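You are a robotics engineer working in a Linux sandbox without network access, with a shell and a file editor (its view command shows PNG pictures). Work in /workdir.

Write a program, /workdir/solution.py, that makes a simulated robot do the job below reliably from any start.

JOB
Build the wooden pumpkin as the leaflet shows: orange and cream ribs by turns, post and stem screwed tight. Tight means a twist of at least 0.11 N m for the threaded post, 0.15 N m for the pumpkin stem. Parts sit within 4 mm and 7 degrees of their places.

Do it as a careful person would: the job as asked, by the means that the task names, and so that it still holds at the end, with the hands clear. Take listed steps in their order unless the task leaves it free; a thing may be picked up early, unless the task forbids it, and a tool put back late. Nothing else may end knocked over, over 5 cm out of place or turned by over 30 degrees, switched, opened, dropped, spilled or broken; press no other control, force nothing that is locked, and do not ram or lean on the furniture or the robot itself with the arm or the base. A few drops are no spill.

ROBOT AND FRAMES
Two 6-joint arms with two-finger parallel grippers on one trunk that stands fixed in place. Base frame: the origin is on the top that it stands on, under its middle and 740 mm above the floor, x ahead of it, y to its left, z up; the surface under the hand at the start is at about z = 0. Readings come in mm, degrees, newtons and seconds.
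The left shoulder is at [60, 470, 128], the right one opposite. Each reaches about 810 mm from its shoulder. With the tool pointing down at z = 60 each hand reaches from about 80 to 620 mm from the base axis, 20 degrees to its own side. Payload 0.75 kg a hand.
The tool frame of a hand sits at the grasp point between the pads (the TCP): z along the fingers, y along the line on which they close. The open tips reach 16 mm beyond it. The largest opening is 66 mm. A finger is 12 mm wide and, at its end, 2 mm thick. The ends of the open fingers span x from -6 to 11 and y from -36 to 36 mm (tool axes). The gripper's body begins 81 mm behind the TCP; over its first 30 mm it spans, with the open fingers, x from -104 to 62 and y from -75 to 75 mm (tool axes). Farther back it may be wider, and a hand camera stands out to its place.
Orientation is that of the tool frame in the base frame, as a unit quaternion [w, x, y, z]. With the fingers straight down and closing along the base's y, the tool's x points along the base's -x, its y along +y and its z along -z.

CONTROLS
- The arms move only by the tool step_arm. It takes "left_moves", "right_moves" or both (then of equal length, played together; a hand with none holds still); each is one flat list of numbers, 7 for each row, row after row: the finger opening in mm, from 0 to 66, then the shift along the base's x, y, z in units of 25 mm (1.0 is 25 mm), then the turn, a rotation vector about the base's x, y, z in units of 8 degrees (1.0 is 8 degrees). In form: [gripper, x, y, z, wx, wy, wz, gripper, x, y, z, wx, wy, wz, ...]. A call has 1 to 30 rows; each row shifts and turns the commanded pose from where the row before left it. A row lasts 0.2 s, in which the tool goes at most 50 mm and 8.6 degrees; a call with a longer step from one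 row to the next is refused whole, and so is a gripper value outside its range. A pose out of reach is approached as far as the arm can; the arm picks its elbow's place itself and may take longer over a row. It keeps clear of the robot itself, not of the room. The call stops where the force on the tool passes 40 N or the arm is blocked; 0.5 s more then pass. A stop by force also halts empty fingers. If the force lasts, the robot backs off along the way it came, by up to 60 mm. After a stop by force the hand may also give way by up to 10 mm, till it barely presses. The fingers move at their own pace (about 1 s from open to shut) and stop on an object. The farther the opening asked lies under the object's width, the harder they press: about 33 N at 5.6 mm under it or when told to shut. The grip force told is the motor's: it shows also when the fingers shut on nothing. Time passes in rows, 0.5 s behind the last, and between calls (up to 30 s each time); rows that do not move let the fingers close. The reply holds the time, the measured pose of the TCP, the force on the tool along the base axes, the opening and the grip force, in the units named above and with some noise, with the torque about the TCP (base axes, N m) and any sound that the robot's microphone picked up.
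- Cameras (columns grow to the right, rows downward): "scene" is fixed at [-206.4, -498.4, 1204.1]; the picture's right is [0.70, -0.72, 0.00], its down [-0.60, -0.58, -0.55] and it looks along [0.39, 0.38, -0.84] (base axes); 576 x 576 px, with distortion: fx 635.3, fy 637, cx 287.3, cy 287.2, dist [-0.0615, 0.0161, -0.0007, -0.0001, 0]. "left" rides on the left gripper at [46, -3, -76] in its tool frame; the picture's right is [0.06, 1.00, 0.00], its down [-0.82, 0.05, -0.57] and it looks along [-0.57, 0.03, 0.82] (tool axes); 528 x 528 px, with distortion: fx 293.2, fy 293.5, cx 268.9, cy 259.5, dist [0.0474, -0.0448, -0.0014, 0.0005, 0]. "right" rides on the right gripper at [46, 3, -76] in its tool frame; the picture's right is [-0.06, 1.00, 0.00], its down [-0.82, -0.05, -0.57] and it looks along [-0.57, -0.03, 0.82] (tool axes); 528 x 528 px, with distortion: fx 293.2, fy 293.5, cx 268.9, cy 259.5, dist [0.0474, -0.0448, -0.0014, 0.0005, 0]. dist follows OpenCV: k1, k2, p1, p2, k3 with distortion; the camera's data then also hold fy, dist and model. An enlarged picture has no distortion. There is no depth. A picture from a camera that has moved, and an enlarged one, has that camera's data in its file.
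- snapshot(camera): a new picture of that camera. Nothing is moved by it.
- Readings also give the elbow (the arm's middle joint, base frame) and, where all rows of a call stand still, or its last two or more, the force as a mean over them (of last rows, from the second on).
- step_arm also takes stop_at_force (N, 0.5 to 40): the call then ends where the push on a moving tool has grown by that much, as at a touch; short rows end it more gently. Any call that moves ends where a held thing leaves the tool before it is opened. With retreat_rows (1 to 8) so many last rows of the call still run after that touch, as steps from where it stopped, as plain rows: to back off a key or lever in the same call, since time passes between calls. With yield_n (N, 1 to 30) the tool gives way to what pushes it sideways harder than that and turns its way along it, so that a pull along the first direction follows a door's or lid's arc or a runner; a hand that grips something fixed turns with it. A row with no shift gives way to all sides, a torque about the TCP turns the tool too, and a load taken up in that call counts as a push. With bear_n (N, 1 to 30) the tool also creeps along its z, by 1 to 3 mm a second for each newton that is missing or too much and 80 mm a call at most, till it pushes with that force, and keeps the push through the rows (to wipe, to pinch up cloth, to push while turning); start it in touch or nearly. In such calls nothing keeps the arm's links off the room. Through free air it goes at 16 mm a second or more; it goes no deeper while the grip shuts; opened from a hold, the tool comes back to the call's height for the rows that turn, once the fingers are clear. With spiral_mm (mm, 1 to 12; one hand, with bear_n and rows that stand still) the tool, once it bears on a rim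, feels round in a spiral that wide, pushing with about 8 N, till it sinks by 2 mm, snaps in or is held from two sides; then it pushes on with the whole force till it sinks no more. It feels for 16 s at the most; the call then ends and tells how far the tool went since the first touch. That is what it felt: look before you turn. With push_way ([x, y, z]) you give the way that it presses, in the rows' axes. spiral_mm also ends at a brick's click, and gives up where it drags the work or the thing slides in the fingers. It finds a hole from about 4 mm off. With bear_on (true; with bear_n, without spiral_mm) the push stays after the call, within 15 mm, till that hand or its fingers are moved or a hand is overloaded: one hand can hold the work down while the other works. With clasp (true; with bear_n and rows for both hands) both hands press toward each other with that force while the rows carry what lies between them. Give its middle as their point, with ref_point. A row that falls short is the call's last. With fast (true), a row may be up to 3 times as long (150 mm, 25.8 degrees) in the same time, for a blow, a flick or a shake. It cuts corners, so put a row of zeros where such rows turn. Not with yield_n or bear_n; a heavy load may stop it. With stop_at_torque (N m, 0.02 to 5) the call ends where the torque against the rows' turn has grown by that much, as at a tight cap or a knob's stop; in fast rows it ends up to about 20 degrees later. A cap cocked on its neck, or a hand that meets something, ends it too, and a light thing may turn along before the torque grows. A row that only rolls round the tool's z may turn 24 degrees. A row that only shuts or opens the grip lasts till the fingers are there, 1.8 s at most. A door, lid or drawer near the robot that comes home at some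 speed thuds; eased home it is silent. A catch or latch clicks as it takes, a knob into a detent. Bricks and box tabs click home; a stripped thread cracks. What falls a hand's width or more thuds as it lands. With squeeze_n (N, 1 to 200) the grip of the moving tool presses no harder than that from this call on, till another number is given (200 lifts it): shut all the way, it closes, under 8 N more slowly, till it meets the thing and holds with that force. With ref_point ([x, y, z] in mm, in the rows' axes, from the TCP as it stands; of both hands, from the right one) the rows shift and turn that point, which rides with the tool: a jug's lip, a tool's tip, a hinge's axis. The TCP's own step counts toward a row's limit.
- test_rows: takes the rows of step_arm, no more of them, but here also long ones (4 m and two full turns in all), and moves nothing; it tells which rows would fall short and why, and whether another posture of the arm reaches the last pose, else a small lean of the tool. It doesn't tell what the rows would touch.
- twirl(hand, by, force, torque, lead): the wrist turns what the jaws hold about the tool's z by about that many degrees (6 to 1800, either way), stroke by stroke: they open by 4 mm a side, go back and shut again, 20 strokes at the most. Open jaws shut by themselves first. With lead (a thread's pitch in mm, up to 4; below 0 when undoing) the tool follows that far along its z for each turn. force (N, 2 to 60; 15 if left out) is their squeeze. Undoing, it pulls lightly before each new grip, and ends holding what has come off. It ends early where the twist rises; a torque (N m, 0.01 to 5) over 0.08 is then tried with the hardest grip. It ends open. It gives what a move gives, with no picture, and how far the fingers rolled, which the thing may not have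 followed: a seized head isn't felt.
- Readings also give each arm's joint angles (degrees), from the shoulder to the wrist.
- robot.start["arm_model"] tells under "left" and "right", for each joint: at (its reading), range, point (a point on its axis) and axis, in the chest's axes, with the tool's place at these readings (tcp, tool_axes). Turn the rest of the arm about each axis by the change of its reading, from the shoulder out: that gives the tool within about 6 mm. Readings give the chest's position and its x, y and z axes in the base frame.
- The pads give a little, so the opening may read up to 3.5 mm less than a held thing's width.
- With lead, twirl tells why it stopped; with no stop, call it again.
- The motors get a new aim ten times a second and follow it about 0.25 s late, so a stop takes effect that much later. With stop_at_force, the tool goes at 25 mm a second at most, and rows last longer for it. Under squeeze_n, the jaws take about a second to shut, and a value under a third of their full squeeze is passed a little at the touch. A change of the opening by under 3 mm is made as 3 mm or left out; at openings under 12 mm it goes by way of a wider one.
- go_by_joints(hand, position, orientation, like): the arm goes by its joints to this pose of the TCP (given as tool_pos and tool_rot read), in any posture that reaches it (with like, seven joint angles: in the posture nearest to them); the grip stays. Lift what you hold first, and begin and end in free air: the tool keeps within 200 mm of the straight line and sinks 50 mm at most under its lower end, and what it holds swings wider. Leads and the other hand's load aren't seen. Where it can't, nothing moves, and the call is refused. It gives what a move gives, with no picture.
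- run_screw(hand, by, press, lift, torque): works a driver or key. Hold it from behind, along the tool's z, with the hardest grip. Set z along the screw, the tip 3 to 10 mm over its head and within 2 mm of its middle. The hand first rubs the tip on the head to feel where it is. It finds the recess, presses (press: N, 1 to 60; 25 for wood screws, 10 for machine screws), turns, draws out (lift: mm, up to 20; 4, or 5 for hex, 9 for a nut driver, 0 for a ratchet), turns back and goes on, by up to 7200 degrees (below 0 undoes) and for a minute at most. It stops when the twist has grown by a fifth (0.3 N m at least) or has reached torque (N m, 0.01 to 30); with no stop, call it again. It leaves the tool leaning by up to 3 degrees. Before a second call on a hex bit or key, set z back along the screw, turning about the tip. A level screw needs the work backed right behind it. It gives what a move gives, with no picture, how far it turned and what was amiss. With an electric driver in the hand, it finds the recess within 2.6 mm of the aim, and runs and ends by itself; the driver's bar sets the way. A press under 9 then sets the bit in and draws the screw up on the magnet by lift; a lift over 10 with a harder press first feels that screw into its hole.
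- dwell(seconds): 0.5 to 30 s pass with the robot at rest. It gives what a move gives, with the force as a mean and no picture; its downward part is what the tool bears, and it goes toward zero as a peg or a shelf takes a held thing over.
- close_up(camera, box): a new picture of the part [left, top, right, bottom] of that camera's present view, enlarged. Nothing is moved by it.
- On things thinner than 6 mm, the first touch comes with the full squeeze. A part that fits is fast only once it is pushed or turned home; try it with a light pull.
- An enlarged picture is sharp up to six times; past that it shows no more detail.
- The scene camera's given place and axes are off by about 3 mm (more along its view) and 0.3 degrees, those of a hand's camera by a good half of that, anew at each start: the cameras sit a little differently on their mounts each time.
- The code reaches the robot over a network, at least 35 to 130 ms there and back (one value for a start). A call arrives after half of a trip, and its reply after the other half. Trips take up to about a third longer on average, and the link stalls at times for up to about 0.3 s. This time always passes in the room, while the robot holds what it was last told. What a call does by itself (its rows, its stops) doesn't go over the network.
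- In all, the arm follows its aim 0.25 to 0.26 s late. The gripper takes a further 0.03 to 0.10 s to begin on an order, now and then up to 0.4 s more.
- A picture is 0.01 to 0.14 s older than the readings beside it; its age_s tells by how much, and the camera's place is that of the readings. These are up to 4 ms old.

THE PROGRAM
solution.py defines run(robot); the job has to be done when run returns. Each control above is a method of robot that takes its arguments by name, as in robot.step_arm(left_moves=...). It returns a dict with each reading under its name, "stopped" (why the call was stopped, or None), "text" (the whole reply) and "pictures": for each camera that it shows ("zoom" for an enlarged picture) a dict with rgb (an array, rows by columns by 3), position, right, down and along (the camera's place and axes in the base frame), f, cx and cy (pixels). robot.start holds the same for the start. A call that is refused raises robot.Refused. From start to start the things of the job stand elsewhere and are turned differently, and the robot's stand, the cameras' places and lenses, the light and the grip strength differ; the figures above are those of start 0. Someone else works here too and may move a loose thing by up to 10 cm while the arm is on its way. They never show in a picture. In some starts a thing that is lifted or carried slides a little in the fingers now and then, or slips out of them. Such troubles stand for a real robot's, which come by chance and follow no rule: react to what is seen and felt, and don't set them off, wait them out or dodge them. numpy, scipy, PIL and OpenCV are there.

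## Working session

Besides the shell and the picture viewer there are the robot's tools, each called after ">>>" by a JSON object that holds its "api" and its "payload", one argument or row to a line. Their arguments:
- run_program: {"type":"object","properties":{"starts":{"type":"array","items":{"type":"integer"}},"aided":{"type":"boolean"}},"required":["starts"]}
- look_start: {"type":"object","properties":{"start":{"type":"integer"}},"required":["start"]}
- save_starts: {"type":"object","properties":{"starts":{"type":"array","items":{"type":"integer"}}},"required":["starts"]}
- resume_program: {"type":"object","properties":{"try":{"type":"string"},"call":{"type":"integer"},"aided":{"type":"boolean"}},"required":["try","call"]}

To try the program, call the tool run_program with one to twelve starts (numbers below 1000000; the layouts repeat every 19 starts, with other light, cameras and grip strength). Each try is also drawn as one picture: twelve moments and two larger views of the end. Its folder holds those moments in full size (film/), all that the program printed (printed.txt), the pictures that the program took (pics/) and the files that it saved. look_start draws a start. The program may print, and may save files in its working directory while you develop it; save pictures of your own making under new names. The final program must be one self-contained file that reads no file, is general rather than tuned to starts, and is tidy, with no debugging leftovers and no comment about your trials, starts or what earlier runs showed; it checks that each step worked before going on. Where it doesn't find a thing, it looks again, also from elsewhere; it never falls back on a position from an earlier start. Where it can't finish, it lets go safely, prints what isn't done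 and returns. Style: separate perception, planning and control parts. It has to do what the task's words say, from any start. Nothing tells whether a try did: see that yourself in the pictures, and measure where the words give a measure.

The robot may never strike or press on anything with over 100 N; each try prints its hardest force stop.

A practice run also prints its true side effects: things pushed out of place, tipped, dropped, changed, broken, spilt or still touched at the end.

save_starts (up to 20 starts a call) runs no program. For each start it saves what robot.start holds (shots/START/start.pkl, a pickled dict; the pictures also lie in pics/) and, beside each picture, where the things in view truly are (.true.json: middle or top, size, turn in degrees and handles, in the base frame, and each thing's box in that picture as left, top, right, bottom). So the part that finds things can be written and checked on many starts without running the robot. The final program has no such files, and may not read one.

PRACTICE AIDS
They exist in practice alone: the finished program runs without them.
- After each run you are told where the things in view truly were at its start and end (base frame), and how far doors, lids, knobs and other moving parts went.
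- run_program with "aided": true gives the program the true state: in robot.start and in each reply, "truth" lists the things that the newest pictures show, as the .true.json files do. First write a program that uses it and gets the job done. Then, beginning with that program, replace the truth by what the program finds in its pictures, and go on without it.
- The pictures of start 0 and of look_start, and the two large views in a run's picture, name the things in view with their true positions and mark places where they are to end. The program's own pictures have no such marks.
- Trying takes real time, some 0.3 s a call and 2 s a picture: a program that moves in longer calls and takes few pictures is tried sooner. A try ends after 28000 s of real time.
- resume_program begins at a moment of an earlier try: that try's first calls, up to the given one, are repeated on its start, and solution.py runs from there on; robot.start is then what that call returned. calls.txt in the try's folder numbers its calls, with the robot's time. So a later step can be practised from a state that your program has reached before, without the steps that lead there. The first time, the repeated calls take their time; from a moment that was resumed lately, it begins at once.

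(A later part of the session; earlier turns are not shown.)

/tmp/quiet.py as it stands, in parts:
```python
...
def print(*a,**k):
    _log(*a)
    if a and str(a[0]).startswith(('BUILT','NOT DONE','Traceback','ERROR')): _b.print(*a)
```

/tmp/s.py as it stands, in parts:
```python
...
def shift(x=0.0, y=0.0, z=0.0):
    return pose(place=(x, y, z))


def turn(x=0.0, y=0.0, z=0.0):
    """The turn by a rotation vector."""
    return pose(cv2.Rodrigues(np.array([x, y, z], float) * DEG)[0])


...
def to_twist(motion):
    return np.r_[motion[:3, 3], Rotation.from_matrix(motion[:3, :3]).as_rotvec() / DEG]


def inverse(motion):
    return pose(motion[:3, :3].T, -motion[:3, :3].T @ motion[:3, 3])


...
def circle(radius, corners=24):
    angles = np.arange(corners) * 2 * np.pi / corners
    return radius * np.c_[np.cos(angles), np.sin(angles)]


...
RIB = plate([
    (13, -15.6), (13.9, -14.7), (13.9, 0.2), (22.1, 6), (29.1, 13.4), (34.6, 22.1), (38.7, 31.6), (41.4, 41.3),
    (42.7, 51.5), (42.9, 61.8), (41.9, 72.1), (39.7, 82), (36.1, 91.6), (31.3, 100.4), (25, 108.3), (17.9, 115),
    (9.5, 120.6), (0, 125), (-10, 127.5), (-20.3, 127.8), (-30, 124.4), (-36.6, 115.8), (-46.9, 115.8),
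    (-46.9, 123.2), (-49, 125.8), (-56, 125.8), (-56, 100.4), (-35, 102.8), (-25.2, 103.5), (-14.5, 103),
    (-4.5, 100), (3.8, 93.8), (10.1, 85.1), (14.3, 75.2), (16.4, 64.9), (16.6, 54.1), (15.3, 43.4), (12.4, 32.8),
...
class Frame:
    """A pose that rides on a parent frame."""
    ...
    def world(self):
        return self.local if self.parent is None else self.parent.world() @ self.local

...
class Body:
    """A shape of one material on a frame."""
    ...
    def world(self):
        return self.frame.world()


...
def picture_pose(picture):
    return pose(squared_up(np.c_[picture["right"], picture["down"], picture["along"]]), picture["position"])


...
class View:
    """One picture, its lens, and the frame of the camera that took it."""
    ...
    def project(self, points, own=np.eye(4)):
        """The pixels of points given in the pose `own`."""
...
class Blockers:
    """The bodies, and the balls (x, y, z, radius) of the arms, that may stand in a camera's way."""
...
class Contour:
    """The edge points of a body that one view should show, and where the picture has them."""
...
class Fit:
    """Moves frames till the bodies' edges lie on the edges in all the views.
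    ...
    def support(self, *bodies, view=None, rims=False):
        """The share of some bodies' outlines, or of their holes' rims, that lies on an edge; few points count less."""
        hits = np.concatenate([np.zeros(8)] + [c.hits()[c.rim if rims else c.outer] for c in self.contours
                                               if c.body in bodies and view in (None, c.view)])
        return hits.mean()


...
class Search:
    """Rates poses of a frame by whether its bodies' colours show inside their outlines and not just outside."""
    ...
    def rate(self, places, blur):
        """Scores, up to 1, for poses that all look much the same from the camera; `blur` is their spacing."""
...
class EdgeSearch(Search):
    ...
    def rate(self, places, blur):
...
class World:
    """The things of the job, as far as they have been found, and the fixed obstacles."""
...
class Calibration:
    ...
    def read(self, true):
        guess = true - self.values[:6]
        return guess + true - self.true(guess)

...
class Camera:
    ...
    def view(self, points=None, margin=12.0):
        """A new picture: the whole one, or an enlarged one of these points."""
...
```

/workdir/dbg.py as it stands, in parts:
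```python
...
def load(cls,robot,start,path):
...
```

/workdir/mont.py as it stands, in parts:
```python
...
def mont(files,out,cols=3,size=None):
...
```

```bash
cd /workdir && cat mont.py; ls runs/076_start2008/pics | grep png | tr '\n' ' ' | cut -c1-9000; echo; awk '$2>930 && $2<1130' runs/076_start2008/calls.txt | tr '\n' ';' | cut -c1-5000
```

```text
import sys, numpy as np
from PIL import Image
def mont(files,out,cols=3,size=None):
    ims=[Image.open(f).convert('RGB') if isinstance(f,str) else Image.fromarray(f) for f in files]
    if size is None: size=max(max(i.size) for i in ims)
    rows=(len(ims)+cols-1)//cols
    M=Image.new('RGB',(cols*size,rows*size))
    for k,i in enumerate(ims):
        s=size/max(i.size)
        M.paste(i.resize((int(i.size[0]*s),int(i.size[1]*s)),Image.LANCZOS),((k%cols)*size,(k//cols)*size))
    M.save(out)
if __name__=='__main__':
    mont(sys.argv[4:],sys.argv[1],int(sys.argv[2]),int(sys.argv[3]) or None)
000_left.png 000_right.png 000_scene.png 006_scene.png 007_scene.png 008_zoom.png 010_zoom.png 011_zoom.png 012_zoom.png 014_zoom.png 015_zoom.png 018_left.png 021_left.png 023_left.png 026_left.png 030_left.png 032_left.png 038_right.png 041_right.png 045_right.png 050_right.png 052_right.png 056_right.png 060_zoom.png 061_zoom.png 062_zoom.png 063_zoom.png 064_zoom.png 065_zoom.png 066_zoom.png 069_zoom.png 074_zoom.png 087_zoom.png 088_zoom.png 093_zoom.png 095_zoom.png 096_zoom.png 1000_right.png 1001_zoom.png 1002_zoom.png 1003_scene.png 1004_zoom.png 1005_zoom.png 1006_zoom.png 1007_zoom.png 1008_zoom.png 1009_scene.png 1010_zoom.png 1011_zoom.png 1013_right.png 1014_zoom.png 1015_zoom.png 1016_scene.png 1017_zoom.png 1018_zoom.png 1021_left.png 1022_scene.png 1023_zoom.png 1024_zoom.png 1026_right.png 1027_zoom.png 1028_zoom.png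 1029_scene.png 1030_zoom.png 1031_zoom.png 1033_left.png 1034_scene.png 1035_zoom.png 1036_zoom.png 1038_right.png 1039_zoom.png 103_zoom.png 1040_zoom.png 1041_scene.png 1042_zoom.png 1043_zoom.png 1045_left.png 1046_scene.png 1047_zoom.png 1048_zoom.png 104_zoom.png 1051_right.png 1052_scene.png 1053_zoom.png 1054_zoom.png 1056_left.png 1057_scene.png 1058_zoom.png 1059_zoom.png 105_zoom.png 1062_right.png 1063_zoom.png 1064_zoom.png 1065_scene.png 1066_zoom.png 1067_zoom.png 1072_scene.png 1075_scene.png 1076_zoom.png 1079_scene.png 1081_zoom.png 1082_zoom.png 1086_zoom.png 1087_zoom.png 109_zoom.png 1108_zoom.png 1109_zoom.png 110_zoom.png 1110_zoom.png 1113_zoom.png 1114_zoom.png 1115_zoom.png 1117_zoom.png 1118_zoom.png 1119_zoom.png 111_zoom.png 1132_zoom.png 1133_zoom.png 1134_zoom.png 1143_zoom.png 1144_zoom.png 1145_zoom.png 1154_zoom.png 1155_zoom.png 1156_zoom.png 1157_zoom.png 1158_zoom.png 1160_scene.png 1161_zoom.png 1162_zoom.png 1163_zoom.png 1166_scene.png 1167_zoom.png 1168_zoom.png 1171_scene.png 1172_zoom.png 1173_zoom.png 1176_right.png 1177_zoom.png 1178_zoom.png 1179_zoom.png 1180_zoom.png 1181_scene.png 1182_zoom.png 1183_zoom.png 1184_zoom.png 1185_zoom.png 1187_right.png 1188_zoom.png 1189_zoom.png 1190_zoom.png 1191_zoom.png 1192_scene.png 1193_zoom.png 1194_zoom.png 1196_left.png 1197_zoom.png 1198_zoom.png 1199_zoom.png 1200_zoom.png 1201_scene.png 1202_zoom.png 1203_zoom.png 1205_left.png 1206_scene.png 1207_zoom.png 1208_zoom.png 1210_right.png 1211_zoom.png 1212_zoom.png 1213_scene.png 1214_zoom.png 1215_zoom.png 1217_zoom.png 1220_zoom.png 122_zoom.png 123_zoom.png 124_zoom.png 1251_zoom.png 1252_zoom.png 1253_zoom.png 1254_zoom.png 1255_zoom.png 1256_scene.png 1257_zoom.png 1258_zoom.png 1260_left.png 1261_zoom.png 1262_zoom.png 1263_zoom.png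 1266_zoom.png 1269_zoom.png 1288_zoom.png 1289_zoom.png 128_zoom.png 1290_zoom.png 1291_zoom.png 1292_zoom.png 1293_zoom.png 1296_zoom.png 1299_zoom.png 129_zoom.png 130_zoom.png 1329_zoom.png 1330_zoom.png 1331_zoom.png 1334_zoom.png 1335_zoom.png 1336_zoom.png 1340_zoom.png 1341_zoom.png 1342_zoom.png 134_zoom.png 1358_zoom.png 1359_zoom.png 1360_zoom.png 1369_zoom.png 1370_zoom.png 1371_zoom.png 1379_zoom.png 1380_zoom.png 1381_zoom.png 1382_zoom.png 1383_zoom.png 1385_scene.png 1386_zoom.png 1387_zoom.png 138_zoom.png 1390_left.png 1391_zoom.png 1392_zoom.png 1393_zoom.png 1395_zoom.png 1398_zoom.png 1427_zoom.png 1428_zoom.png 1429_zoom.png 1432_zoom.png 1433_zoom.png 1434_zoom.png 1437_zoom.png 1438_zoom.png 1439_zoom.png 1452_zoom.png 1453_zoom.png 1454_zoom.png 1464_zoom.png 1465_zoom.png 1466_zoom.png 1474_zoom.png 1475_zoom.png 1476_zoom.png 1477_zoom.png 1478_zoom.png 1479_scene.png 1480_zoom.png 1481_zoom.png 1484_scene.png 1485_zoom.png 1486_zoom.png 1489_scene.png 1490_zoom.png 1491_zoom.png 1494_right.png 1495_zoom.png 1496_zoom.png 1497_zoom.png 1498_scene.png 1499_zoom.png 1500_zoom.png 159_zoom.png 160_zoom.png 192_zoom.png 193_zoom.png 223_zoom.png 224_zoom.png 250_zoom.png 251_zoom.png 280_zoom.png 281_zoom.png 304_zoom.png 305_zoom.png 317_zoom.png 318_zoom.png 337_zoom.png 338_zoom.png 340_zoom.png 344_zoom.png 359_zoom.png 360_zoom.png 366_zoom.png 367_zoom.png 368_zoom.png 372_zoom.png 373_zoom.png 374_zoom.png 379_zoom.png 380_zoom.png 381_zoom.png 386_zoom.png 387_zoom.png 388_zoom.png 405_zoom.png 406_zoom.png 407_zoom.png 411_zoom.png 412_zoom.png 413_zoom.png 416_zoom.png 418_zoom.png 433_zoom.png 434_zoom.png 439_zoom.png 440_zoom.png 441_zoom.png 448_zoom.png 449_zoom.png 450_zoom.png 453_zoom.png 454_zoom.png 455_zoom.png 468_zoom.png 469_zoom.png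 470_zoom.png 475_zoom.png 476_zoom.png 477_zoom.png 479_zoom.png 482_zoom.png 495_zoom.png 496_zoom.png 505_zoom.png 506_zoom.png 507_zoom.png 511_zoom.png 512_zoom.png 513_zoom.png 521_zoom.png 522_zoom.png 523_zoom.png 538_zoom.png 539_zoom.png 540_zoom.png 544_zoom.png 545_zoom.png 546_zoom.png 548_zoom.png 550_zoom.png 569_zoom.png 570_zoom.png 574_zoom.png 575_zoom.png 576_zoom.png 583_zoom.png 584_zoom.png 585_zoom.png 598_zoom.png 599_zoom.png 600_zoom.png 604_zoom.png 605_zoom.png 606_zoom.png 609_zoom.png 612_zoom.png 627_zoom.png 628_zoom.png 635_zoom.png 636_zoom.png 637_zoom.png 645_zoom.png 646_zoom.png 647_zoom.png 652_zoom.png 653_zoom.png 654_zoom.png 667_zoom.png 668_zoom.png 669_zoom.png 673_zoom.png 674_zoom.png 675_zoom.png 677_zoom.png 679_zoom.png 696_zoom.png 697_zoom.png 700_zoom.png 701_zoom.png 702_zoom.png 705_zoom.png 706_zoom.png 707_zoom.png 714_zoom.png 715_zoom.png 716_zoom.png 731_zoom.png 732_zoom.png 733_zoom.png 737_zoom.png 738_zoom.png 739_zoom.png 741_zoom.png 744_zoom.png 763_zoom.png 764_zoom.png 771_zoom.png 772_zoom.png 773_zoom.png 781_zoom.png 782_zoom.png 783_zoom.png 789_zoom.png 790_zoom.png 791_zoom.png 807_zoom.png 808_zoom.png 809_zoom.png 813_zoom.png 814_zoom.png 815_zoom.png 818_zoom.png 820_zoom.png 834_zoom.png 835_zoom.png 841_zoom.png 842_zoom.png 843_zoom.png 848_zoom.png 849_zoom.png 850_zoom.png 851_zoom.png 852_zoom.png 854_scene.png 855_zoom.png 858_scene.png 859_zoom.png 862_scene.png 863_zoom.png 865_left.png 866_zoom.png 867_zoom.png 868_scene.png 869_zoom.png 870_zoom.png 872_left.png 873_zoom.png 874_zoom.png 875_scene.png 876_zoom.png 877_zoom.png 879_left.png 880_zoom.png 881_zoom.png 882_scene.png 883_zoom.png 884_zoom.png 886_left.png 887_zoom.png 888_zoom.png 889_scene.png 890_zoom.png 891_zoom.png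 893_left.png 894_zoom.png 895_zoom.png 896_scene.png 897_zoom.png 898_zoom.png 900_left.png 901_scene.png 902_zoom.png 903_zoom.png 905_left.png 906_scene.png 907_zoom.png 908_zoom.png 910_left.png 911_scene.png 912_zoom.png 913_zoom.png 915_left.png 916_scene.png 917_zoom.png 918_zoom.png 921_scene.png 922_zoom.png 925_scene.png 926_zoom.png 929_scene.png 930_zoom.png 934_zoom.png 935_zoom.png 936_zoom.png 941_zoom.png 942_zoom.png 943_zoom.png 952_zoom.png 953_zoom.png 954_zoom.png 962_zoom.png 963_zoom.png 975_zoom.png 976_zoom.png 977_zoom.png 978_zoom.png 979_zoom.png 981_scene.png 982_zoom.png 983_zoom.png 984_zoom.png 987_scene.png 988_zoom.png 989_zoom.png 990_zoom.png 993_scene.png 994_zoom.png 995_zoom.png 996_zoom.png 997_zoom.png 

770 931.5 s step_arm;771 932.5 s step_arm;772 933.5 s step_arm;773 934.5 s step_arm;774 935.7 s step_arm;775 936.7 s step_arm;776 937.7 s step_arm;777 938.7 s step_arm;778 939.7 s step_arm;779 940.7 s step_arm;780 941.7 s step_arm;781 943.1 s step_arm;782 943.2 s close_up;783 943.3 s close_up;784 947.4 s step_arm;785 951.2 s step_arm;786 956.2 s step_arm;787 961.1 s step_arm;788 967.4 s step_arm;789 967.5 s close_up;790 967.6 s close_up;791 967.7 s close_up;792 974.6 s step_arm;793 980.8 s step_arm;794 987.0 s step_arm;795 987.1 s close_up;796 987.5 s close_up;797 987.6 s close_up;798 987.8 s close_up;799 988.0 s close_up;800 989.2 s step_arm;801 989.3 s snapshot;802 989.9 s close_up;803 992.5 s step_arm;804 995.8 s step_arm;805 995.9 s snapshot;806 996.5 s close_up;807 999.0 s step_arm;808 1002.2 s step_arm;809 1002.3 s snapshot;810 1002.9 s close_up;811 1008.8 s step_arm;812 1008.9 s snapshot;813 1009.6 s close_up;814 1009.8 s close_up;815 1010.2 s snapshot;816 1014.7 s close_up;817 1014.8 s close_up;818 1018.4 s step_arm;819 1018.4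 s snapshot;820 1018.8 s close_up;821 1018.9 s close_up;822 1019.2 s snapshot;823 1023.9 s close_up;824 1024.0 s close_up;825 1027.6 s step_arm;826 1027.7 s snapshot;827 1028.4 s close_up;828 1028.5 s close_up;829 1028.7 s snapshot;830 1033.6 s close_up;831 1033.7 s close_up;832 1037.2 s step_arm;833 1037.2 s snapshot;834 1037.6 s close_up;835 1037.7 s close_up;836 1038.1 s snapshot;837 1042.3 s close_up;838 1042.4 s close_up;839 1045.7 s step_arm;840 1045.7 s snapshot;841 1046.4 s close_up;842 1046.5 s close_up;843 1046.8 s snapshot;844 1050.9 s close_up;845 1051.0 s close_up;846 1056.3 s step_arm;847 1056.4 s snapshot;848 1056.5 s snapshot;849 1061.1 s close_up;850 1061.2 s close_up;851 1067.8 s step_arm;852 1067.9 s snapshot;853 1068.0 s snapshot;854 1072.5 s close_up;855 1072.6 s close_up;856 1078.6 s step_arm;857 1078.7 s snapshot;858 1078.9 s snapshot;859 1083.5 s close_up;860 1083.6 s close_up;861 1088.8 s step_arm;862 1088.9 s snapshot;863 1089.1 s snapshot;864 1093.8 s close_up;865 1093.9 s close_up;866 1098.3 s step_arm;867 1102.1 s step_arm;868 1102.2 s snapshot;869 1102.8 s close_up;870 1105.5 s step_arm;871 1108.7 s step_arm;872 1108.8 s snapshot;873 1109.4 s close_up;874 1112.0 s step_arm;875 1115.2 s step_arm;876 1115.3 s snapshot;877 1115.8 s close_up;878 1119.4 s step_arm;879 1123.3 s step_arm;880 1127.1 s step_arm;881 1127.2 s close_up;882 1127.3 s close_up;883 1127.4 s close_up;
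```

```bash
cd /workdir/runs/076_start2008/pics && python3 ../../../mont.py /workdir/v/a.png 4 400 818_zoom.png 820_zoom.png 834_zoom.png 835_zoom.png 841_zoom.png 842_zoom.png 843_zoom.png 848_zoom.png 849_zoom.png 850_zoom.png 851_zoom.png 854_scene.png; cd /workdir; cat src/e_search.py
```

```text
# =====================================================================================
# Perception: searching a picture for a thing by its colour and outline
# =====================================================================================

def first(items):
    return items[0]


def ranked(scored):
    return sorted(scored, key=first, reverse=True)


def thinned(values, most):
    return values[np.linspace(0, len(values) - 1, min(most, len(values))).astype(int)]


class Search:
    """Rates poses of a frame by whether its bodies' colours show inside their outlines and not just outside."""
    LONGEST_STEP = 12

    def __init__(self, view, frame, bodies, unseen=None, taken=None):
        """`unseen` marks the pixels that an arm may cover, `taken` those that other things account for."""
        self.view, self.bodies, self.step = view, bodies, np.clip(bodies[0].shape.radius / 5, 4, self.LONGEST_STEP)
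        self.offsets = [inverse(frame.world()) @ body.world() for body in bodies]
        self.unseen = np.zeros(view.rgb.shape[:2], np.float32) if unseen is None else unseen.astype(np.float32)
        self.masks = {body.material: view.mask(body.material) * (1 if taken is None else ~taken) for body in bodies}

    def rate(self, places, blur):
        """Scores, up to 1, for poses that all look much the same from the camera; `blur` is their spacing."""
        view, typical, scores, weights = self.view, places[len(places) // 2], [], []
        for body, offset in zip(self.bodies, self.offsets):
            shape, own = body.shape, typical @ offset
            index, across, outer = edges_seen(shape, carry(inverse(own), view.eye()))
            edge, across = thinned(shape.points[index[outer]], 40), thinned(across[outer], 40)
            margin = max(blur, 1.5 / view.scale(carry(own, shape.middle)))
            inside = np.r_[edge - min(margin, (shape.high - shape.low).min() / 2) * across, thinned(shape.skin, 20)]
            points = carry(offset, np.r_[inside, edge + 1.3 * margin * across])
            pixels = view.project(points @ np.swapaxes(places[:, :3, :3], 1, 2) + places[:, None, :3, 3])
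            likeness = sample(self.masks[body.material], pixels)
            counts = view.contains(pixels, 0) * np.maximum(1 - sample(self.unseen, pixels), likeness)
            means = [(likeness * counts)[:, part].sum(1) / (0.75 * counts[:, part].sum(1) + 0.25 * count)
                     for part, count in ((slice(len(inside)), len(inside)), (slice(len(inside), None), len(edge) + 1))]
            scores.append(means[0] * (1 - means[1]))
            weights.append(np.sqrt(shape.radius))
        return np.average(scores, 0, weights)

    def on_ground(self, rests, area):
        """Scores and poses, best first, among the poses `rests` moved about an area: its middle and half sizes."""
        view, body, spots, found = self.view, self.bodies[0], ground_spots(*area, self.step), []
        middle = carry(rests[0] @ self.offsets[0], body.shape.middle)
        width = int(np.clip(1.2 * body.shape.radius * view.scale(spots.mean(0)), 3, 99))
        pixels = view.project(spots + middle * UP)
        likely = sample(cv2.blur(self.masks[body.material], (width, width)), pixels) > 0.08
        spots = spots[likely & view.contains(pixels, -width)]
        tiles = np.round(spots[:, :2] / (0.3 * view.eye()[2]))
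        for tile in np.unique(tiles, axis=0):
            near = spots[(tiles == tile).all(1)]
            for rest in rests:
                places = np.repeat(rest[None], len(near), 0)
                places[:, :3, 3] += near
                scores = self.rate(places, 0.6 * self.step)
                found.append((scores.max(), places[scores.argmax()]))
        return ranked(found)


class EdgeSearch(Search):
    """Rates poses by the contrast across the outline, for a body that lies on a ground of its own colour."""
    LONGEST_STEP = 4

    def rate(self, places, blur):
        view, body = self.view, self.bodies[0]
        index, across, outer = edges_seen(body.shape, carry(inverse(places[len(places) // 2]), view.eye()))
        edge, across = thinned(body.shape.points[index[outer]], 60), thinned(across[outer], 60)
        margin = max(blur / 2, 1.5 / view.scale(places[0, :3, 3]))
        inside, outside = (view.project((edge + side * across) @ np.swapaxes(places[:, :3, :3], 1, 2)
                                        + places[:, None, :3, 3]) for side in (-margin, margin))
        contrast = length(sample(view.features, inside) - sample(view.features, outside))
        shown = view.contains(inside) * (1 - sample(self.unseen, inside))
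        return (shown * contrast / (contrast + 0.05) * (0.5 + 0.5 * sample(self.masks[body.material], inside))).mean(1)


def in_the_air(searches, area, height=220):
    """Poses at any height and of any turn that put a body where all the views may have its colour; best first."""
    body, step = searches[0].bodies[0], searches[0].step / 2
    shape, (middle, half_sizes) = body.shape, area
    low, high = np.r_[np.subtract(middle, half_sizes), -2 * step], np.r_[np.add(middle, half_sizes), height]
    grid = np.moveaxis(np.mgrid[tuple(slice(a, b, step) for a, b in zip(low, high))], 0, -1)
    seen, allowed = 0, grid[..., 2] > 0
    for search in searches:
        pixels = search.view.project(grid)
        inside = search.view.contains(pixels, 0)
        likeness = sample(search.masks[body.material], pixels) * inside
        seen = np.maximum(seen, likeness)
        allowed = allowed * np.maximum(likeness, 0.6 * np.maximum(sample(search.unseen, pixels), ~inside))
    hull = uniform_filter(maximum_filter(seen * allowed, 2), 3)
    dense = uniform_filter(hull, int(1.2 * shape.radius / step), mode="constant")[::2, ::2, ::2]
    spots = 2 * np.array(np.unravel_index(np.argsort(-dense, axis=None)[:2000], dense.shape)).T
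    border = int(shape.radius / step) + 2
    hull, found = np.pad(hull, border), []
    strides, skin = np.array(hull.strides) // hull.itemsize, thinned(shape.skin, 40) - shape.middle
    for turned in Rotation.random(5000, random_state=0).as_matrix():
        cells = np.round(skin @ turned.T / step).astype(int)
        scores = hull.ravel()[((spots + border) @ strides)[:, None] + cells @ strides]
        best = scores.mean(1).argmax()
        found.append((scores[best].mean(), pose(turned, low + step * spots[best]) @ shift(*-shape.middle)))
    return ranked(found)


def polish(searches, place, steps, pivot=np.eye(4), rounds=3):
    """Improve a pose by ever smaller `steps` along and about the axes of `pivot`, a pose in its own frame."""
    steps = np.array(steps, float)
    twists = np.array(list(itertools.product(*((-1, 0, 1) if step else (0,) for step in steps))))
    for _ in range(rounds):
        moves = np.array([pivot @ from_twist(twist * steps) @ inverse(pivot) for twist in twists])
        for _ in range(4):
            scores = np.mean([search.rate(place @ moves, 0.7 * steps[:3].max()) for search in searches], 0)
            if scores.max() <= scores[len(moves) // 2]:
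                break
            place = place @ moves[scores.argmax()]
        steps /= 2
    return scores.max(), place


def distinct(places):
    """These poses without those that are nearly the same as an earlier one."""
    return [place for count, place in enumerate(places)
            if all(length(to_twist(inverse(other) @ place)) > 6 for other in places[:count])]


def ground_spots(middle, half_sizes, step):
    xs, ys = (np.arange(-(half // step), half // step + 1) * step + at for at, half in zip(middle, half_sizes))
    return np.stack(np.broadcast_arrays(xs[:, None], ys, 0.0), -1).reshape(-1, 3)


def slots_found(views, blockers, place, radius, heights, count):
    """A pose turned the least way about its z that puts its x axis on one of `count` evenly spread holes."""
    angles, height = np.arange(0, 360, 1.0), max(heights, key=lambda height: height * place[2, 2])
    ring = np.c_[np.cos(angles * DEG), np.sin(angles * DEG), 0 * angles]
    points = carry(place, np.array([ring * radius * part + height * UP for part in (0.88, 1, 1.12)]))
    odd = np.zeros(points.shape[:2])
    for view in views:
        pixels = view.project(points)
        colours = sample(view.features, pixels)
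        around = np.median([np.roll(colours, round(by / radius), 1) for by in np.linspace(-700, 700, 9)], 0)
        shown = view.contains(pixels) & ~blockers.hide(points[1] + 2 * UP, view.eye())
        odd += np.minimum(length(colours - around), 0.6) * shown
    folded = odd.mean(0).reshape(count, -1).mean(0)
    best = np.argmax(sum(np.roll(folded, by) for by in range(-int(160 / radius), int(160 / radius) + 1)))
    return place @ turn(z=wrap(best, 360 / count))


def find_leaflet(view, unseen):
    """The outline of all the ground that the leaflet covers in this view, if it shows."""
    step = 5.0
    spots = ground_spots((550, 0), (200, 500), step)
    pixels = view.project(spots)
    light = view.features[..., 0] > view.table_colour[0] + 0.1
    paper = (sample(view.mask("paper") * (light & ~unseen), pixels) > 0.5) & view.contains(pixels)
    paper = paper.reshape(len(np.unique(spots[:, 0])), -1).astype(np.uint8)
    count, labels, sizes, _ = cv2.connectedComponentsWithStats(cv2.morphologyEx(paper, cv2.MORPH_OPEN, np.ones((4, 4))))
    large = [k for k in range(1, count) if sizes[k, cv2.CC_STAT_AREA] * step ** 2 > 3000]
    if not large:
        return None
    return cv2.convexHull(spots[np.isin(labels, large).ravel(), :2].astype(np.float32))[:, 0].astype(float)
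```

View /workdir/v/a.png

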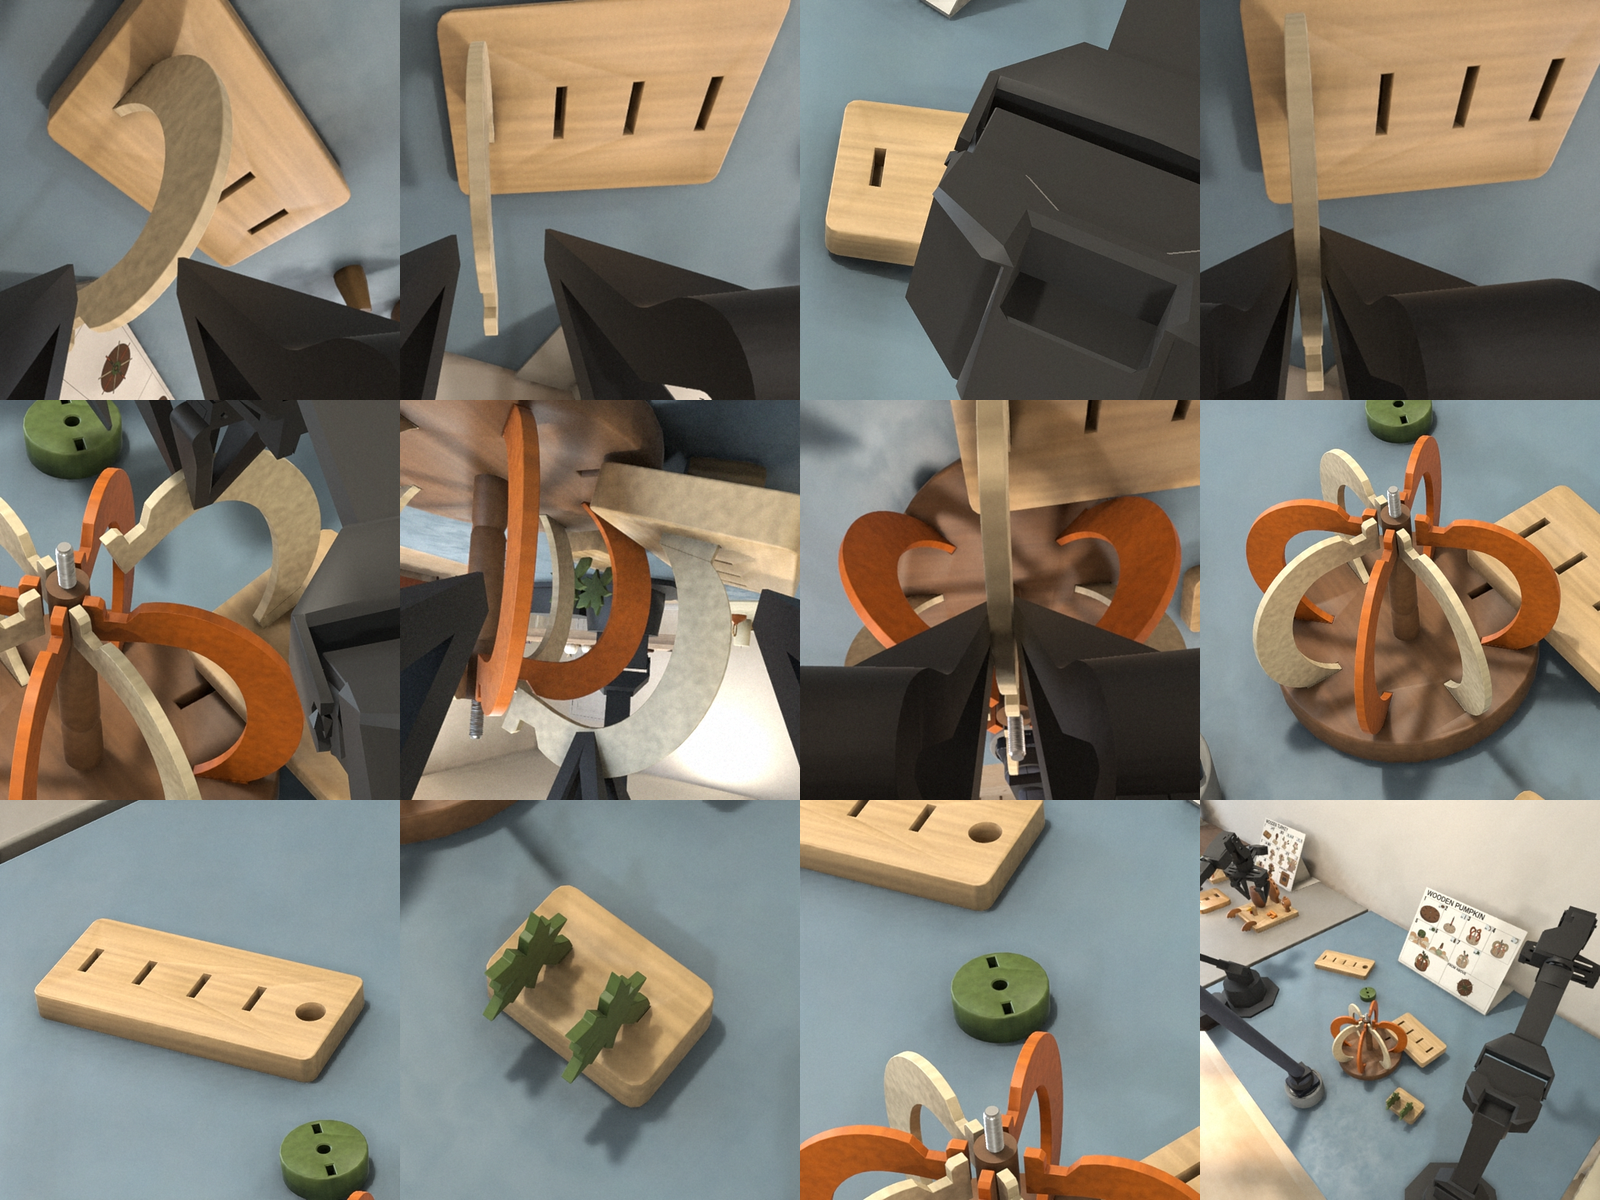

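```bash
cd /workdir && grep -h RISEN runs/*/log.txt | awk '{print}' | sed -E 's/.*RISEN //' | sort | uniq | awk '/True/' | head -20; echo; grep -h RISEN runs/*/log.txt | wc -l; grep -l "sticks in" runs/*/printed.txt; cat runs/076_start2008/pics/835_zoom.json; echo; cat runs/076_start2008/pics/820_zoom.json; echo; cat src/d_vision.py
```

```text
leaf block True [0.38 0.46] [0.36 0.32]

602
{"position": [465.1, -349.2, 235.9], "right": [-0.4111, 0.9091, -0.0682], "down": [0.6565, 0.3472, 0.6697], "along": [0.6324, 0.2305, -0.7395], "f": 423.6, "cx": 135.6, "cy": 392.1, "age_s": 0.051}
{"position": [453.0, -352.8, 247.8], "right": [-0.3911, 0.9191, -0.0494], "down": [0.6526, 0.3147, 0.6892], "along": [0.649, 0.2373, -0.7228], "f": 432.9, "cx": 127.0, "cy": 400.8, "age_s": 0.031}
# =====================================================================================
# Perception: pictures, and fitting shapes to their edges
# =====================================================================================

class Frame:
    """A pose that rides on a parent frame."""

    def __init__(self, local, parent=None):
        self.local, self.parent = local, parent

    def world(self):
        return self.local if self.parent is None else self.parent.world() @ self.local

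    def put(self, place):
        self.local = place if self.parent is None else inverse(self.parent.world()) @ place

    def attach(self, parent):
        place, self.parent = self.world(), parent
        self.put(place)

    def chain(self):
        return [self] + ([] if self.parent is None else self.parent.chain())


class Body:
    """A shape of one material on a frame."""

    def __init__(self, shape, frame, material=None):
        self.shape, self.frame, self.material = shape, frame, material

    def world(self):
        return self.frame.world()


def distances_to(bodies, points):
    """How far each point is from the nearest of some bodies; negative inside."""
    return np.min([body.shape.distance(carry(inverse(body.world()), points)) for body in bodies], 0)


def picture_pose(picture):
    return pose(squared_up(np.c_[picture["right"], picture["down"], picture["along"]]), picture["position"])


def sample(image, pixels):
    """The values of an image at any array of pixels."""
    count = pixels.size // 2
    grid = np.zeros((count // 64 + 1, 64, 2), np.float32)
    grid.reshape(-1, 2)[:count] = pixels.reshape(-1, 2)
    values = cv2.remap(image, grid, None, cv2.INTER_LINEAR, borderMode=cv2.BORDER_REPLICATE)
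    return values.reshape(-1, *image.shape[2:])[:count].reshape(pixels.shape[:-1] + image.shape[2:])


class View:
    """One picture, its lens, and the frame of the camera that took it."""
    GREY = np.array([0.13, -0.06])
    COLOURS = {"table": (0, 0, 0), "paper": (0.35, 0.14, -0.09), "pine": (0, 0.31, -0.36), "cream": (0, 0.25, -0.29),
               "walnut": (-0.35, 0.41, -0.35), "bark": (-0.5, 0.34, -0.42), "orange": (-0.4, 0.69, -0.71),
               "green": (-0.45, 0.03, -0.49)}

    def __init__(self, picture, frame, table_colour=None):
        self.rgb, self.frame = picture["rgb"], frame
        self.size = np.array(self.rgb.shape[1::-1])
        self.focal = np.array([picture["f"], picture.get("fy", picture["f"])], float)
        self.centre = np.array([picture["cx"], picture["cy"]], float)
        self.distortion = np.array(picture.get("dist", np.zeros(5)), float)
        logs = np.log(cv2.GaussianBlur(self.rgb.astype(np.float32), (0, 0), 0.6) + 10)
        red, green, blue = np.moveaxis(logs, -1, 0)
        self.features = np.dstack([0.35 * red + 0.5 * green + 0.15 * blue, red - green, blue - green])
        self.table_colour = self.find_table_colour() if table_colour is None else table_colour
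        self.masks = {}

    def find_table_colour(self):
        """Lightness, redness and blueness of the table top, against which all colours are judged."""
        pixels = self.project(np.mgrid[60:560:10, -560:560:10, 0:1].reshape(3, -1).T)
        colours = sample(self.features, pixels[self.contains(pixels)])
        coolness = colours[:, 2] - colours[:, 1]
        return np.median(colours[coolness >= np.percentile(coolness, 90) - 0.08], 0)

    def mask(self, material):
        """How much each pixel looks like this material, from 0 to 1."""
        if material not in self.masks:
            colour = np.array(self.COLOURS[material])
            hue, depth = unit(colour[1:] - self.GREY), length(colour[1:] - self.GREY)
            scales = np.array([[1 / 0.45, 0, 0], [0, *hue / (0.025 + 0.17 * depth)],
                               [0, *hue[::-1] * [-1, 1] / (0.027 + 0.05 * depth)]], np.float32)
            apart = (((self.features - (self.table_colour + colour).astype(np.float32)) @ scales.T) ** 2).sum(-1)
            self.masks[material] = 1 / (1 + (apart / 5) ** 3)
        return self.masks[material]

    def eye(self):
        return self.frame.world()[:3, 3]

    def project(self, points, own=np.eye(4)):
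        """The pixels of points given in the pose `own`."""
        seen = carry(inverse(self.frame.world()) @ own, points)
        flat = np.clip(seen[..., :2] / np.maximum(seen[..., 2:], 1e-3), -20, 20)
        if self.distortion.any():
            k1, k2, p1, p2, _ = self.distortion
            x, y = flat[..., 0], flat[..., 1]
            r2 = np.minimum(x * x + y * y, 1.7)
            flat = flat * (1 + r2 * (k1 + k2 * r2))[..., None] + np.stack(
                [2 * p1 * x * y + p2 * (r2 + 2 * x * x), p1 * (r2 + 2 * y * y) + 2 * p2 * x * y], -1)
        return flat * self.focal + self.centre

    def contains(self, pixels, border=3):
        return ((pixels >= border) & (pixels <= self.size - 1 - border)).all(-1)

    def scale(self, point):
        """Pixels to the millimetre at a point."""
        return self.focal[0] / max(carry(inverse(self.frame.world()), point)[2], 1.0)

    def covered(self, bodies=(), balls=()):
        """Which pixels show one of these bodies or balls (x, y, z, radius)."""
        result = np.zeros(self.rgb.shape[:2], np.uint8)
        ahead = inverse(self.frame.world())
        for body in bodies:
            if carry(ahead @ body.world(), body.shape.middle)[2] > body.shape.radius / 2:
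                for facet in itertools.chain(*(self.project(group, body.world()) for group in body.shape.facets)):
                    cv2.fillPoly(result, [np.round(facet).astype(np.int32)], 1)
        for *middle, radius in balls:
            if carry(ahead, middle)[2] > 1.2 * radius:
                pixel = np.round(self.project(middle)).astype(int)
                cv2.circle(result, pixel, round(radius * self.scale(middle)), 1, -1)
        return result > 0


class Blockers:
    """The bodies, and the balls (x, y, z, radius) of the arms, that may stand in a camera's way."""

    def __init__(self, bodies=(), balls=np.zeros((0, 4))):
        self.bodies, self.balls = bodies, balls

    def hide(self, points, eye, owner=None, margin=1.0):
        balls = self.balls[length(self.balls[:, :3] - eye) > self.balls[:, 3] + 4]
        middles, rays = balls[:, :3] - eye, points - eye
        along = np.clip(unit(rays) @ middles.T, 0, length(rays)[:, None])
        apart = (middles ** 2).sum(1) + along * (along - 2 * unit(rays) @ middles.T)
        result = (apart < (balls[:, 3] + margin) ** 2).any(1)
        for body in self.bodies:
            shape, into = body.shape, inverse(body.world())
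            grow = -0.6 if body is owner else margin
            starts = carry(into, points)
            ways = carry(into, eye) - starts
            ways = np.where(np.abs(ways) < 1e-6, 1e-6, ways)
            one, other = (shape.low - grow - starts) / ways, (shape.high + grow - starts) / ways
            enter = np.maximum(np.minimum(one, other).max(1), (0 if body is owner else 4 * margin) / length(ways))
            leave = np.minimum(np.maximum(one, other).min(1), 1)
            crossing = np.flatnonzero((enter < leave) & ~result)
            if len(crossing):
                steps = enter[crossing, None] + (leave - enter)[crossing, None] * np.linspace(0.02, 0.98, 24)
                inside = shape.distance(starts[crossing, None] + steps[..., None] * ways[crossing, None]) < grow
                result[crossing] = inside.any(1)
        return result


def edges_seen(shape, eye):
    """The edge points that face an eye, given in the shape's frame; the ways out across them; the outer ones."""
    toward = unit(eye - shape.points)
    facing_a, facing_b = (shape.normal_a * toward).sum(1), (shape.normal_b * toward).sum(1)
    rim = shape.kinds >= Shape.HOLE
    outer = ~rim & ((facing_a > 0) != (facing_b > 0))
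    crease = (shape.kinds == Shape.SHARP) & (np.minimum(facing_a, facing_b) > 0.2)
    index = np.flatnonzero((outer | crease | (rim & (facing_a > 0.15)))
                           & (np.abs((shape.directions * toward).sum(1)) < 0.97))
    outward = shape.normal_b[index] + shape.normal_a[index] * ~rim[index, None]
    across = unit(np.cross(shape.directions[index], toward[index]))
    return index, across * np.where((across * outward).sum(1) < 0, -1, 1)[:, None], outer[index]


class Contour:
    """The edge points of a body that one view should show, and where the picture has them."""
    STEP = 0.5

    def __init__(self, body, view, blockers):
        self.body, self.view = body, view
        shape, own = body.shape, body.world()
        index, across, outer = edges_seen(shape, carry(inverse(own), view.eye()))
        lifted = shape.points[index] + 1.5 * (shape.kinds[index, None] >= Shape.HOLE) * shape.normal_a[index]
        shown = view.contains(view.project(shape.points[index], own))
        shown[shown] = ~blockers.hide(carry(own, lifted[shown]), view.eye(), owner=body)
        self.index, self.across, self.outer = index[shown], across[shown], outer[shown]
        self.points, self.directions = shape.points[self.index], shape.directions[self.index]
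        self.dark, self.rim = shape.kinds[self.index] == Shape.HOLE, shape.kinds[self.index] >= Shape.HOLE
        self.scale = view.scale(carry(own, shape.middle))
        self.tolerance = max(1.3, 0.5 * self.scale, view.focal[0] / 1500)

    def match(self, millimetres):
        """Look across each edge point, this far to either side, for the edge in the picture."""
        view, own = self.view, self.body.world()
        self.reach = reach = np.clip(millimetres * self.scale, 2, 40)
        pixels = view.project(self.points, own)
        ways = unit(view.project(self.points + 0.2 * self.directions, own) - pixels)
        normals = np.c_[ways[:, 1], -ways[:, 0]]
        normals *= np.sign(((view.project(self.points + 0.2 * self.across, own) - pixels) * normals).sum(1))[:, None]
        offsets = np.arange(-np.ceil(reach) - 2.5, np.ceil(reach) + 2.6, self.STEP)
        lines = pixels[:, None] + offsets[:, None] * normals[:, None]
        profile = sum(sample(view.features, lines + side * ways[:, None]) for side in (-1.2, 0, 1.2)) / 3
        step = profile[:, 7:-3] - profile[:, 3:-7]
        contrast = np.where(self.dark[:, None], np.maximum(step[..., 0], 0), length(step * [1.0, 2.5, 1.5]))
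        score = contrast / (contrast + 0.15)
        if self.body.material:
            likeness = sample(view.mask(self.body.material), lines)
            inside, outside = likeness[:, 1:-9], likeness[:, 9:-1]
            score *= np.where(self.rim[:, None], 0.4 + 0.6 * outside,
                              (0.3 + 0.7 * inside) * np.where(self.outer[:, None], 1 - 0.3 * outside, 0.7))
        offsets = offsets[5:-5]
        peak = np.zeros(contrast.shape, bool)
        peak[:, 1:-1] = (contrast[:, 1:-1] >= contrast[:, :-2]) & (contrast[:, 1:-1] > contrast[:, 2:])
        score *= peak & (contrast > 0.05)
        rows, best = np.arange(len(pixels)), np.argmax(score * np.exp(-0.7 * (offsets / reach) ** 2), 1)
        left, middle, right = (contrast[rows, np.clip(best + k, 0, len(offsets) - 1)] for k in (-1, 0, 1))
        nudge = np.clip(0.5 * (left - right) / np.minimum(left - 2 * middle + right, -1e-6), -0.5, 0.5)
        self.normals, self.strength, self.contrast = normals, score[rows, best], middle
        self.found = pixels + normals * (offsets[best] + self.STEP * nudge)[:, None]

    def misses(self):
        return ((self.found - self.view.project(self.points, self.body.world())) * self.normals).sum(1)

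    def hits(self):
        return (np.abs(self.misses()) < self.tolerance) & (self.strength > 0.12) & (self.contrast > 0.15 * self.rim)

    def slopes(self, frames):
        """How the edge points move across their edges, in pixels, as each of the frames shifts and turns."""
        camera, places = self.view.frame.world(), carry(self.body.world(), self.points)
        seen = carry(inverse(camera), places)
        scaled = self.normals * self.view.focal / seen[:, 2:]
        pull = np.c_[scaled, -(scaled * seen[:, :2]).sum(1) / seen[:, 2]] @ camera[:3, :3].T
        result = np.zeros((len(places), len(frames), 6))
        for k, frame in enumerate(frames):
            sign = (frame in self.body.frame.chain()) - (frame in self.view.frame.chain())
            if sign:
                own = frame.world()
                result[:, k] = sign * TWIST_UNITS * np.c_[pull @ own[:3, :3],
                                                          np.cross(places - own[:3, 3], pull) @ own[:3, :3]]
        return result.reshape(len(places), -1)


class Fit:
    """Moves frames till the bodies' edges lie on the edges in all the views.

    `slacks` tells for each frame that may move how far off it may be, in mm and degrees of its own axes.
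    `reach` is how many mm off the edges may be at first.
    """

    def __init__(self, views, bodies, slacks, blockers, reach=6.0):
        self.frames, self.starts = list(slacks), [frame.local for frame in slacks]
        self.changes = np.zeros((len(slacks), 6))
        self.prior = 1 / np.maximum(np.concatenate(list(slacks.values())), 1e-3) ** 2
        reaches = [0.8, 0.8]
        while reaches[0] < reach:
            reaches.insert(0, 1.5 * reaches[0])
        for count, reach in enumerate(reaches):
            if count % 3 == 0:
                contours = [Contour(body, view, blockers) for view in views for body in bodies]
                self.contours = [contour for contour in contours if len(contour.points)]
            for contour in self.contours:
                contour.match(reach)
            for share in (1.5, 1.0, 0.7):
                self._improve(share)

    def _improve(self, share):
        matrix, vector = np.diag(self.prior), -self.prior * self.changes.ravel()
        for contour in self.contours:
            misses, slopes, limit = contour.misses(), contour.slopes(self.frames), share * contour.reach
            weights = 2 * contour.strength * np.maximum(1 - (misses / limit) ** 2, 0) ** 2 / max(1.0, limit / 2) ** 2
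            matrix += slopes.T @ (weights[:, None] * slopes)
            vector += slopes.T @ (weights * misses)
        self.information = matrix
        self.changes += np.linalg.solve(matrix, vector).reshape(-1, 6)
        for frame, start, change in zip(self.frames, self.starts, self.changes):
            frame.local = start @ from_twist(change)

    def support(self, *bodies, view=None, rims=False):
        """The share of some bodies' outlines, or of their holes' rims, that lies on an edge; few points count less."""
        hits = np.concatenate([np.zeros(8)] + [c.hits()[c.rim if rims else c.outer] for c in self.contours
                                               if c.body in bodies and view in (None, c.view)])
        return hits.mean()
```

```bash
cd /workdir && cat > p26.py <<'EOF'
exec(open('p1.py').read().split("if __name__")[0])
from PIL import Image
def pic(run,name):
    d=json.load(open(f'runs/{run}/pics/{name}.json')); d['rgb']=np.array(Image.open(f'runs/{run}/pics/{name}.png').convert('RGB')); return d
def overlay(view,bodies,cols):
    im=view.rgb.copy()
    for b,col in zip(bodies,cols):
        c=Contour(b,view,Blockers())
        for p in view.project(c.points,b.world()): cv2.circle(im,tuple(np.round(p*16).astype(int)),20,col,-1,cv2.LINE_AA,4)
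    return im
if __name__=='__main__':
    run='076_start2008'; w=World([(60,470,128),(60,-470,128)]); rack=w.holders[1]; rib=w.ribs[7]
    rack.frame.local=shift(482,-279,0)@turn(z=-62-90)
    p=pic(run,'056_right'); tc=View(p,Frame(picture_pose(p))).table_colour
    p=pic(run,'820_zoom'); v=View(p,Frame(picture_pose(p)),tc)
    print([r.world()[:3,3].round() for r in w.ribs[4:]])
    ims=[overlay(v,[rack.body,rib.body],[(255,0,0),(0,255,0)])]
    for reach in (20,10,4):
        f=Fit([v],[rack.body,rib.body],{v.frame:(15,15,15,4,4,4)},Blockers([rack.body,rib.body]),reach)
    print(f.support(rack.body),f.support(rib.body)); ims.append(overlay(v,[rack.body,rib.body],[(255,0,0),(0,255,0)]))
    corr=inverse(picture_pose(p))@v.frame.local; print(to_twist(corr))
    p=pic(run,'835_zoom'); v=View(p,Frame(picture_pose(p)@corr),tc)
    up=Body(rack.body.shape,Frame(shift(z=30)@rack.world()),'pine'); r2=Body(RIB,Frame(shift(z=30)@rib.world()),'cream')
    ims.append(overlay(v,[rack.body,up,r2],[(255,0,0),(0,0,255),(0,255,0)]))
    print(Search(v,rack.frame,[rack.body]).rate(np.array([rack.world(),up.world()]),3.0))
    p=pic(run,'834_zoom'); v=View(p,Frame(picture_pose(p)),View(pic(run,'006_scene'),Frame(picture_pose(p))).table_colour)
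    ims.append(overlay(v,[rack.body,up,r2],[(255,0,0),(0,0,255),(0,255,0)]))
    from mont import mont; mont(ims,'v/a.png',2,700)
EOF
python3 p26.py; grep -h RISEN runs/*/log.txt | sed -E 's/.*RISEN //' | python3 -c "
import sys,re,numpy as np
rows=[(l.split('[')[0].rsplit(' ',2)[0],[float(x) for x in re.findall(r'\d\.\d*',l)]) for l in sys.stdin]
for n in sorted({r[0] for r in rows}):
    a=np.array([r[1] for r in rows if r[0]==n and len(r[1])==4]); print(n,len(a)); print(' scene diff',np.percentile(a[:,0]-a[:,1],[0,2,10,50,90]).round(2),' hand diff',np.percentile(a[:,2]-a[:,3],[0,2,10,50,90]).round(2))
"
```

```text
[array([ 451., -221.,   22.]), array([ 472., -260.,   22.]), array([ 492., -298.,   22.]), array([ 513., -337.,   22.])]
0.9101123595505618 0.8881118881118881
[-5.3  -3.83  0.51 -1.77  3.14  0.7 ]
[0.64 0.57]
leaf block 101
 scene diff [-0.09 -0.06  0.02  0.31  0.49]  hand diff [0.04 0.13 0.16 0.27 0.4 ]
long rack 283
 scene diff [0.01 0.09 0.16 0.33 0.49]  hand diff [0.04 0.09 0.14 0.26 0.81]
short rack 218
 scene diff [-0.14  0.08  0.13  0.29  0.48]  hand diff [0.11 0.15 0.2  0.33 0.51]
```

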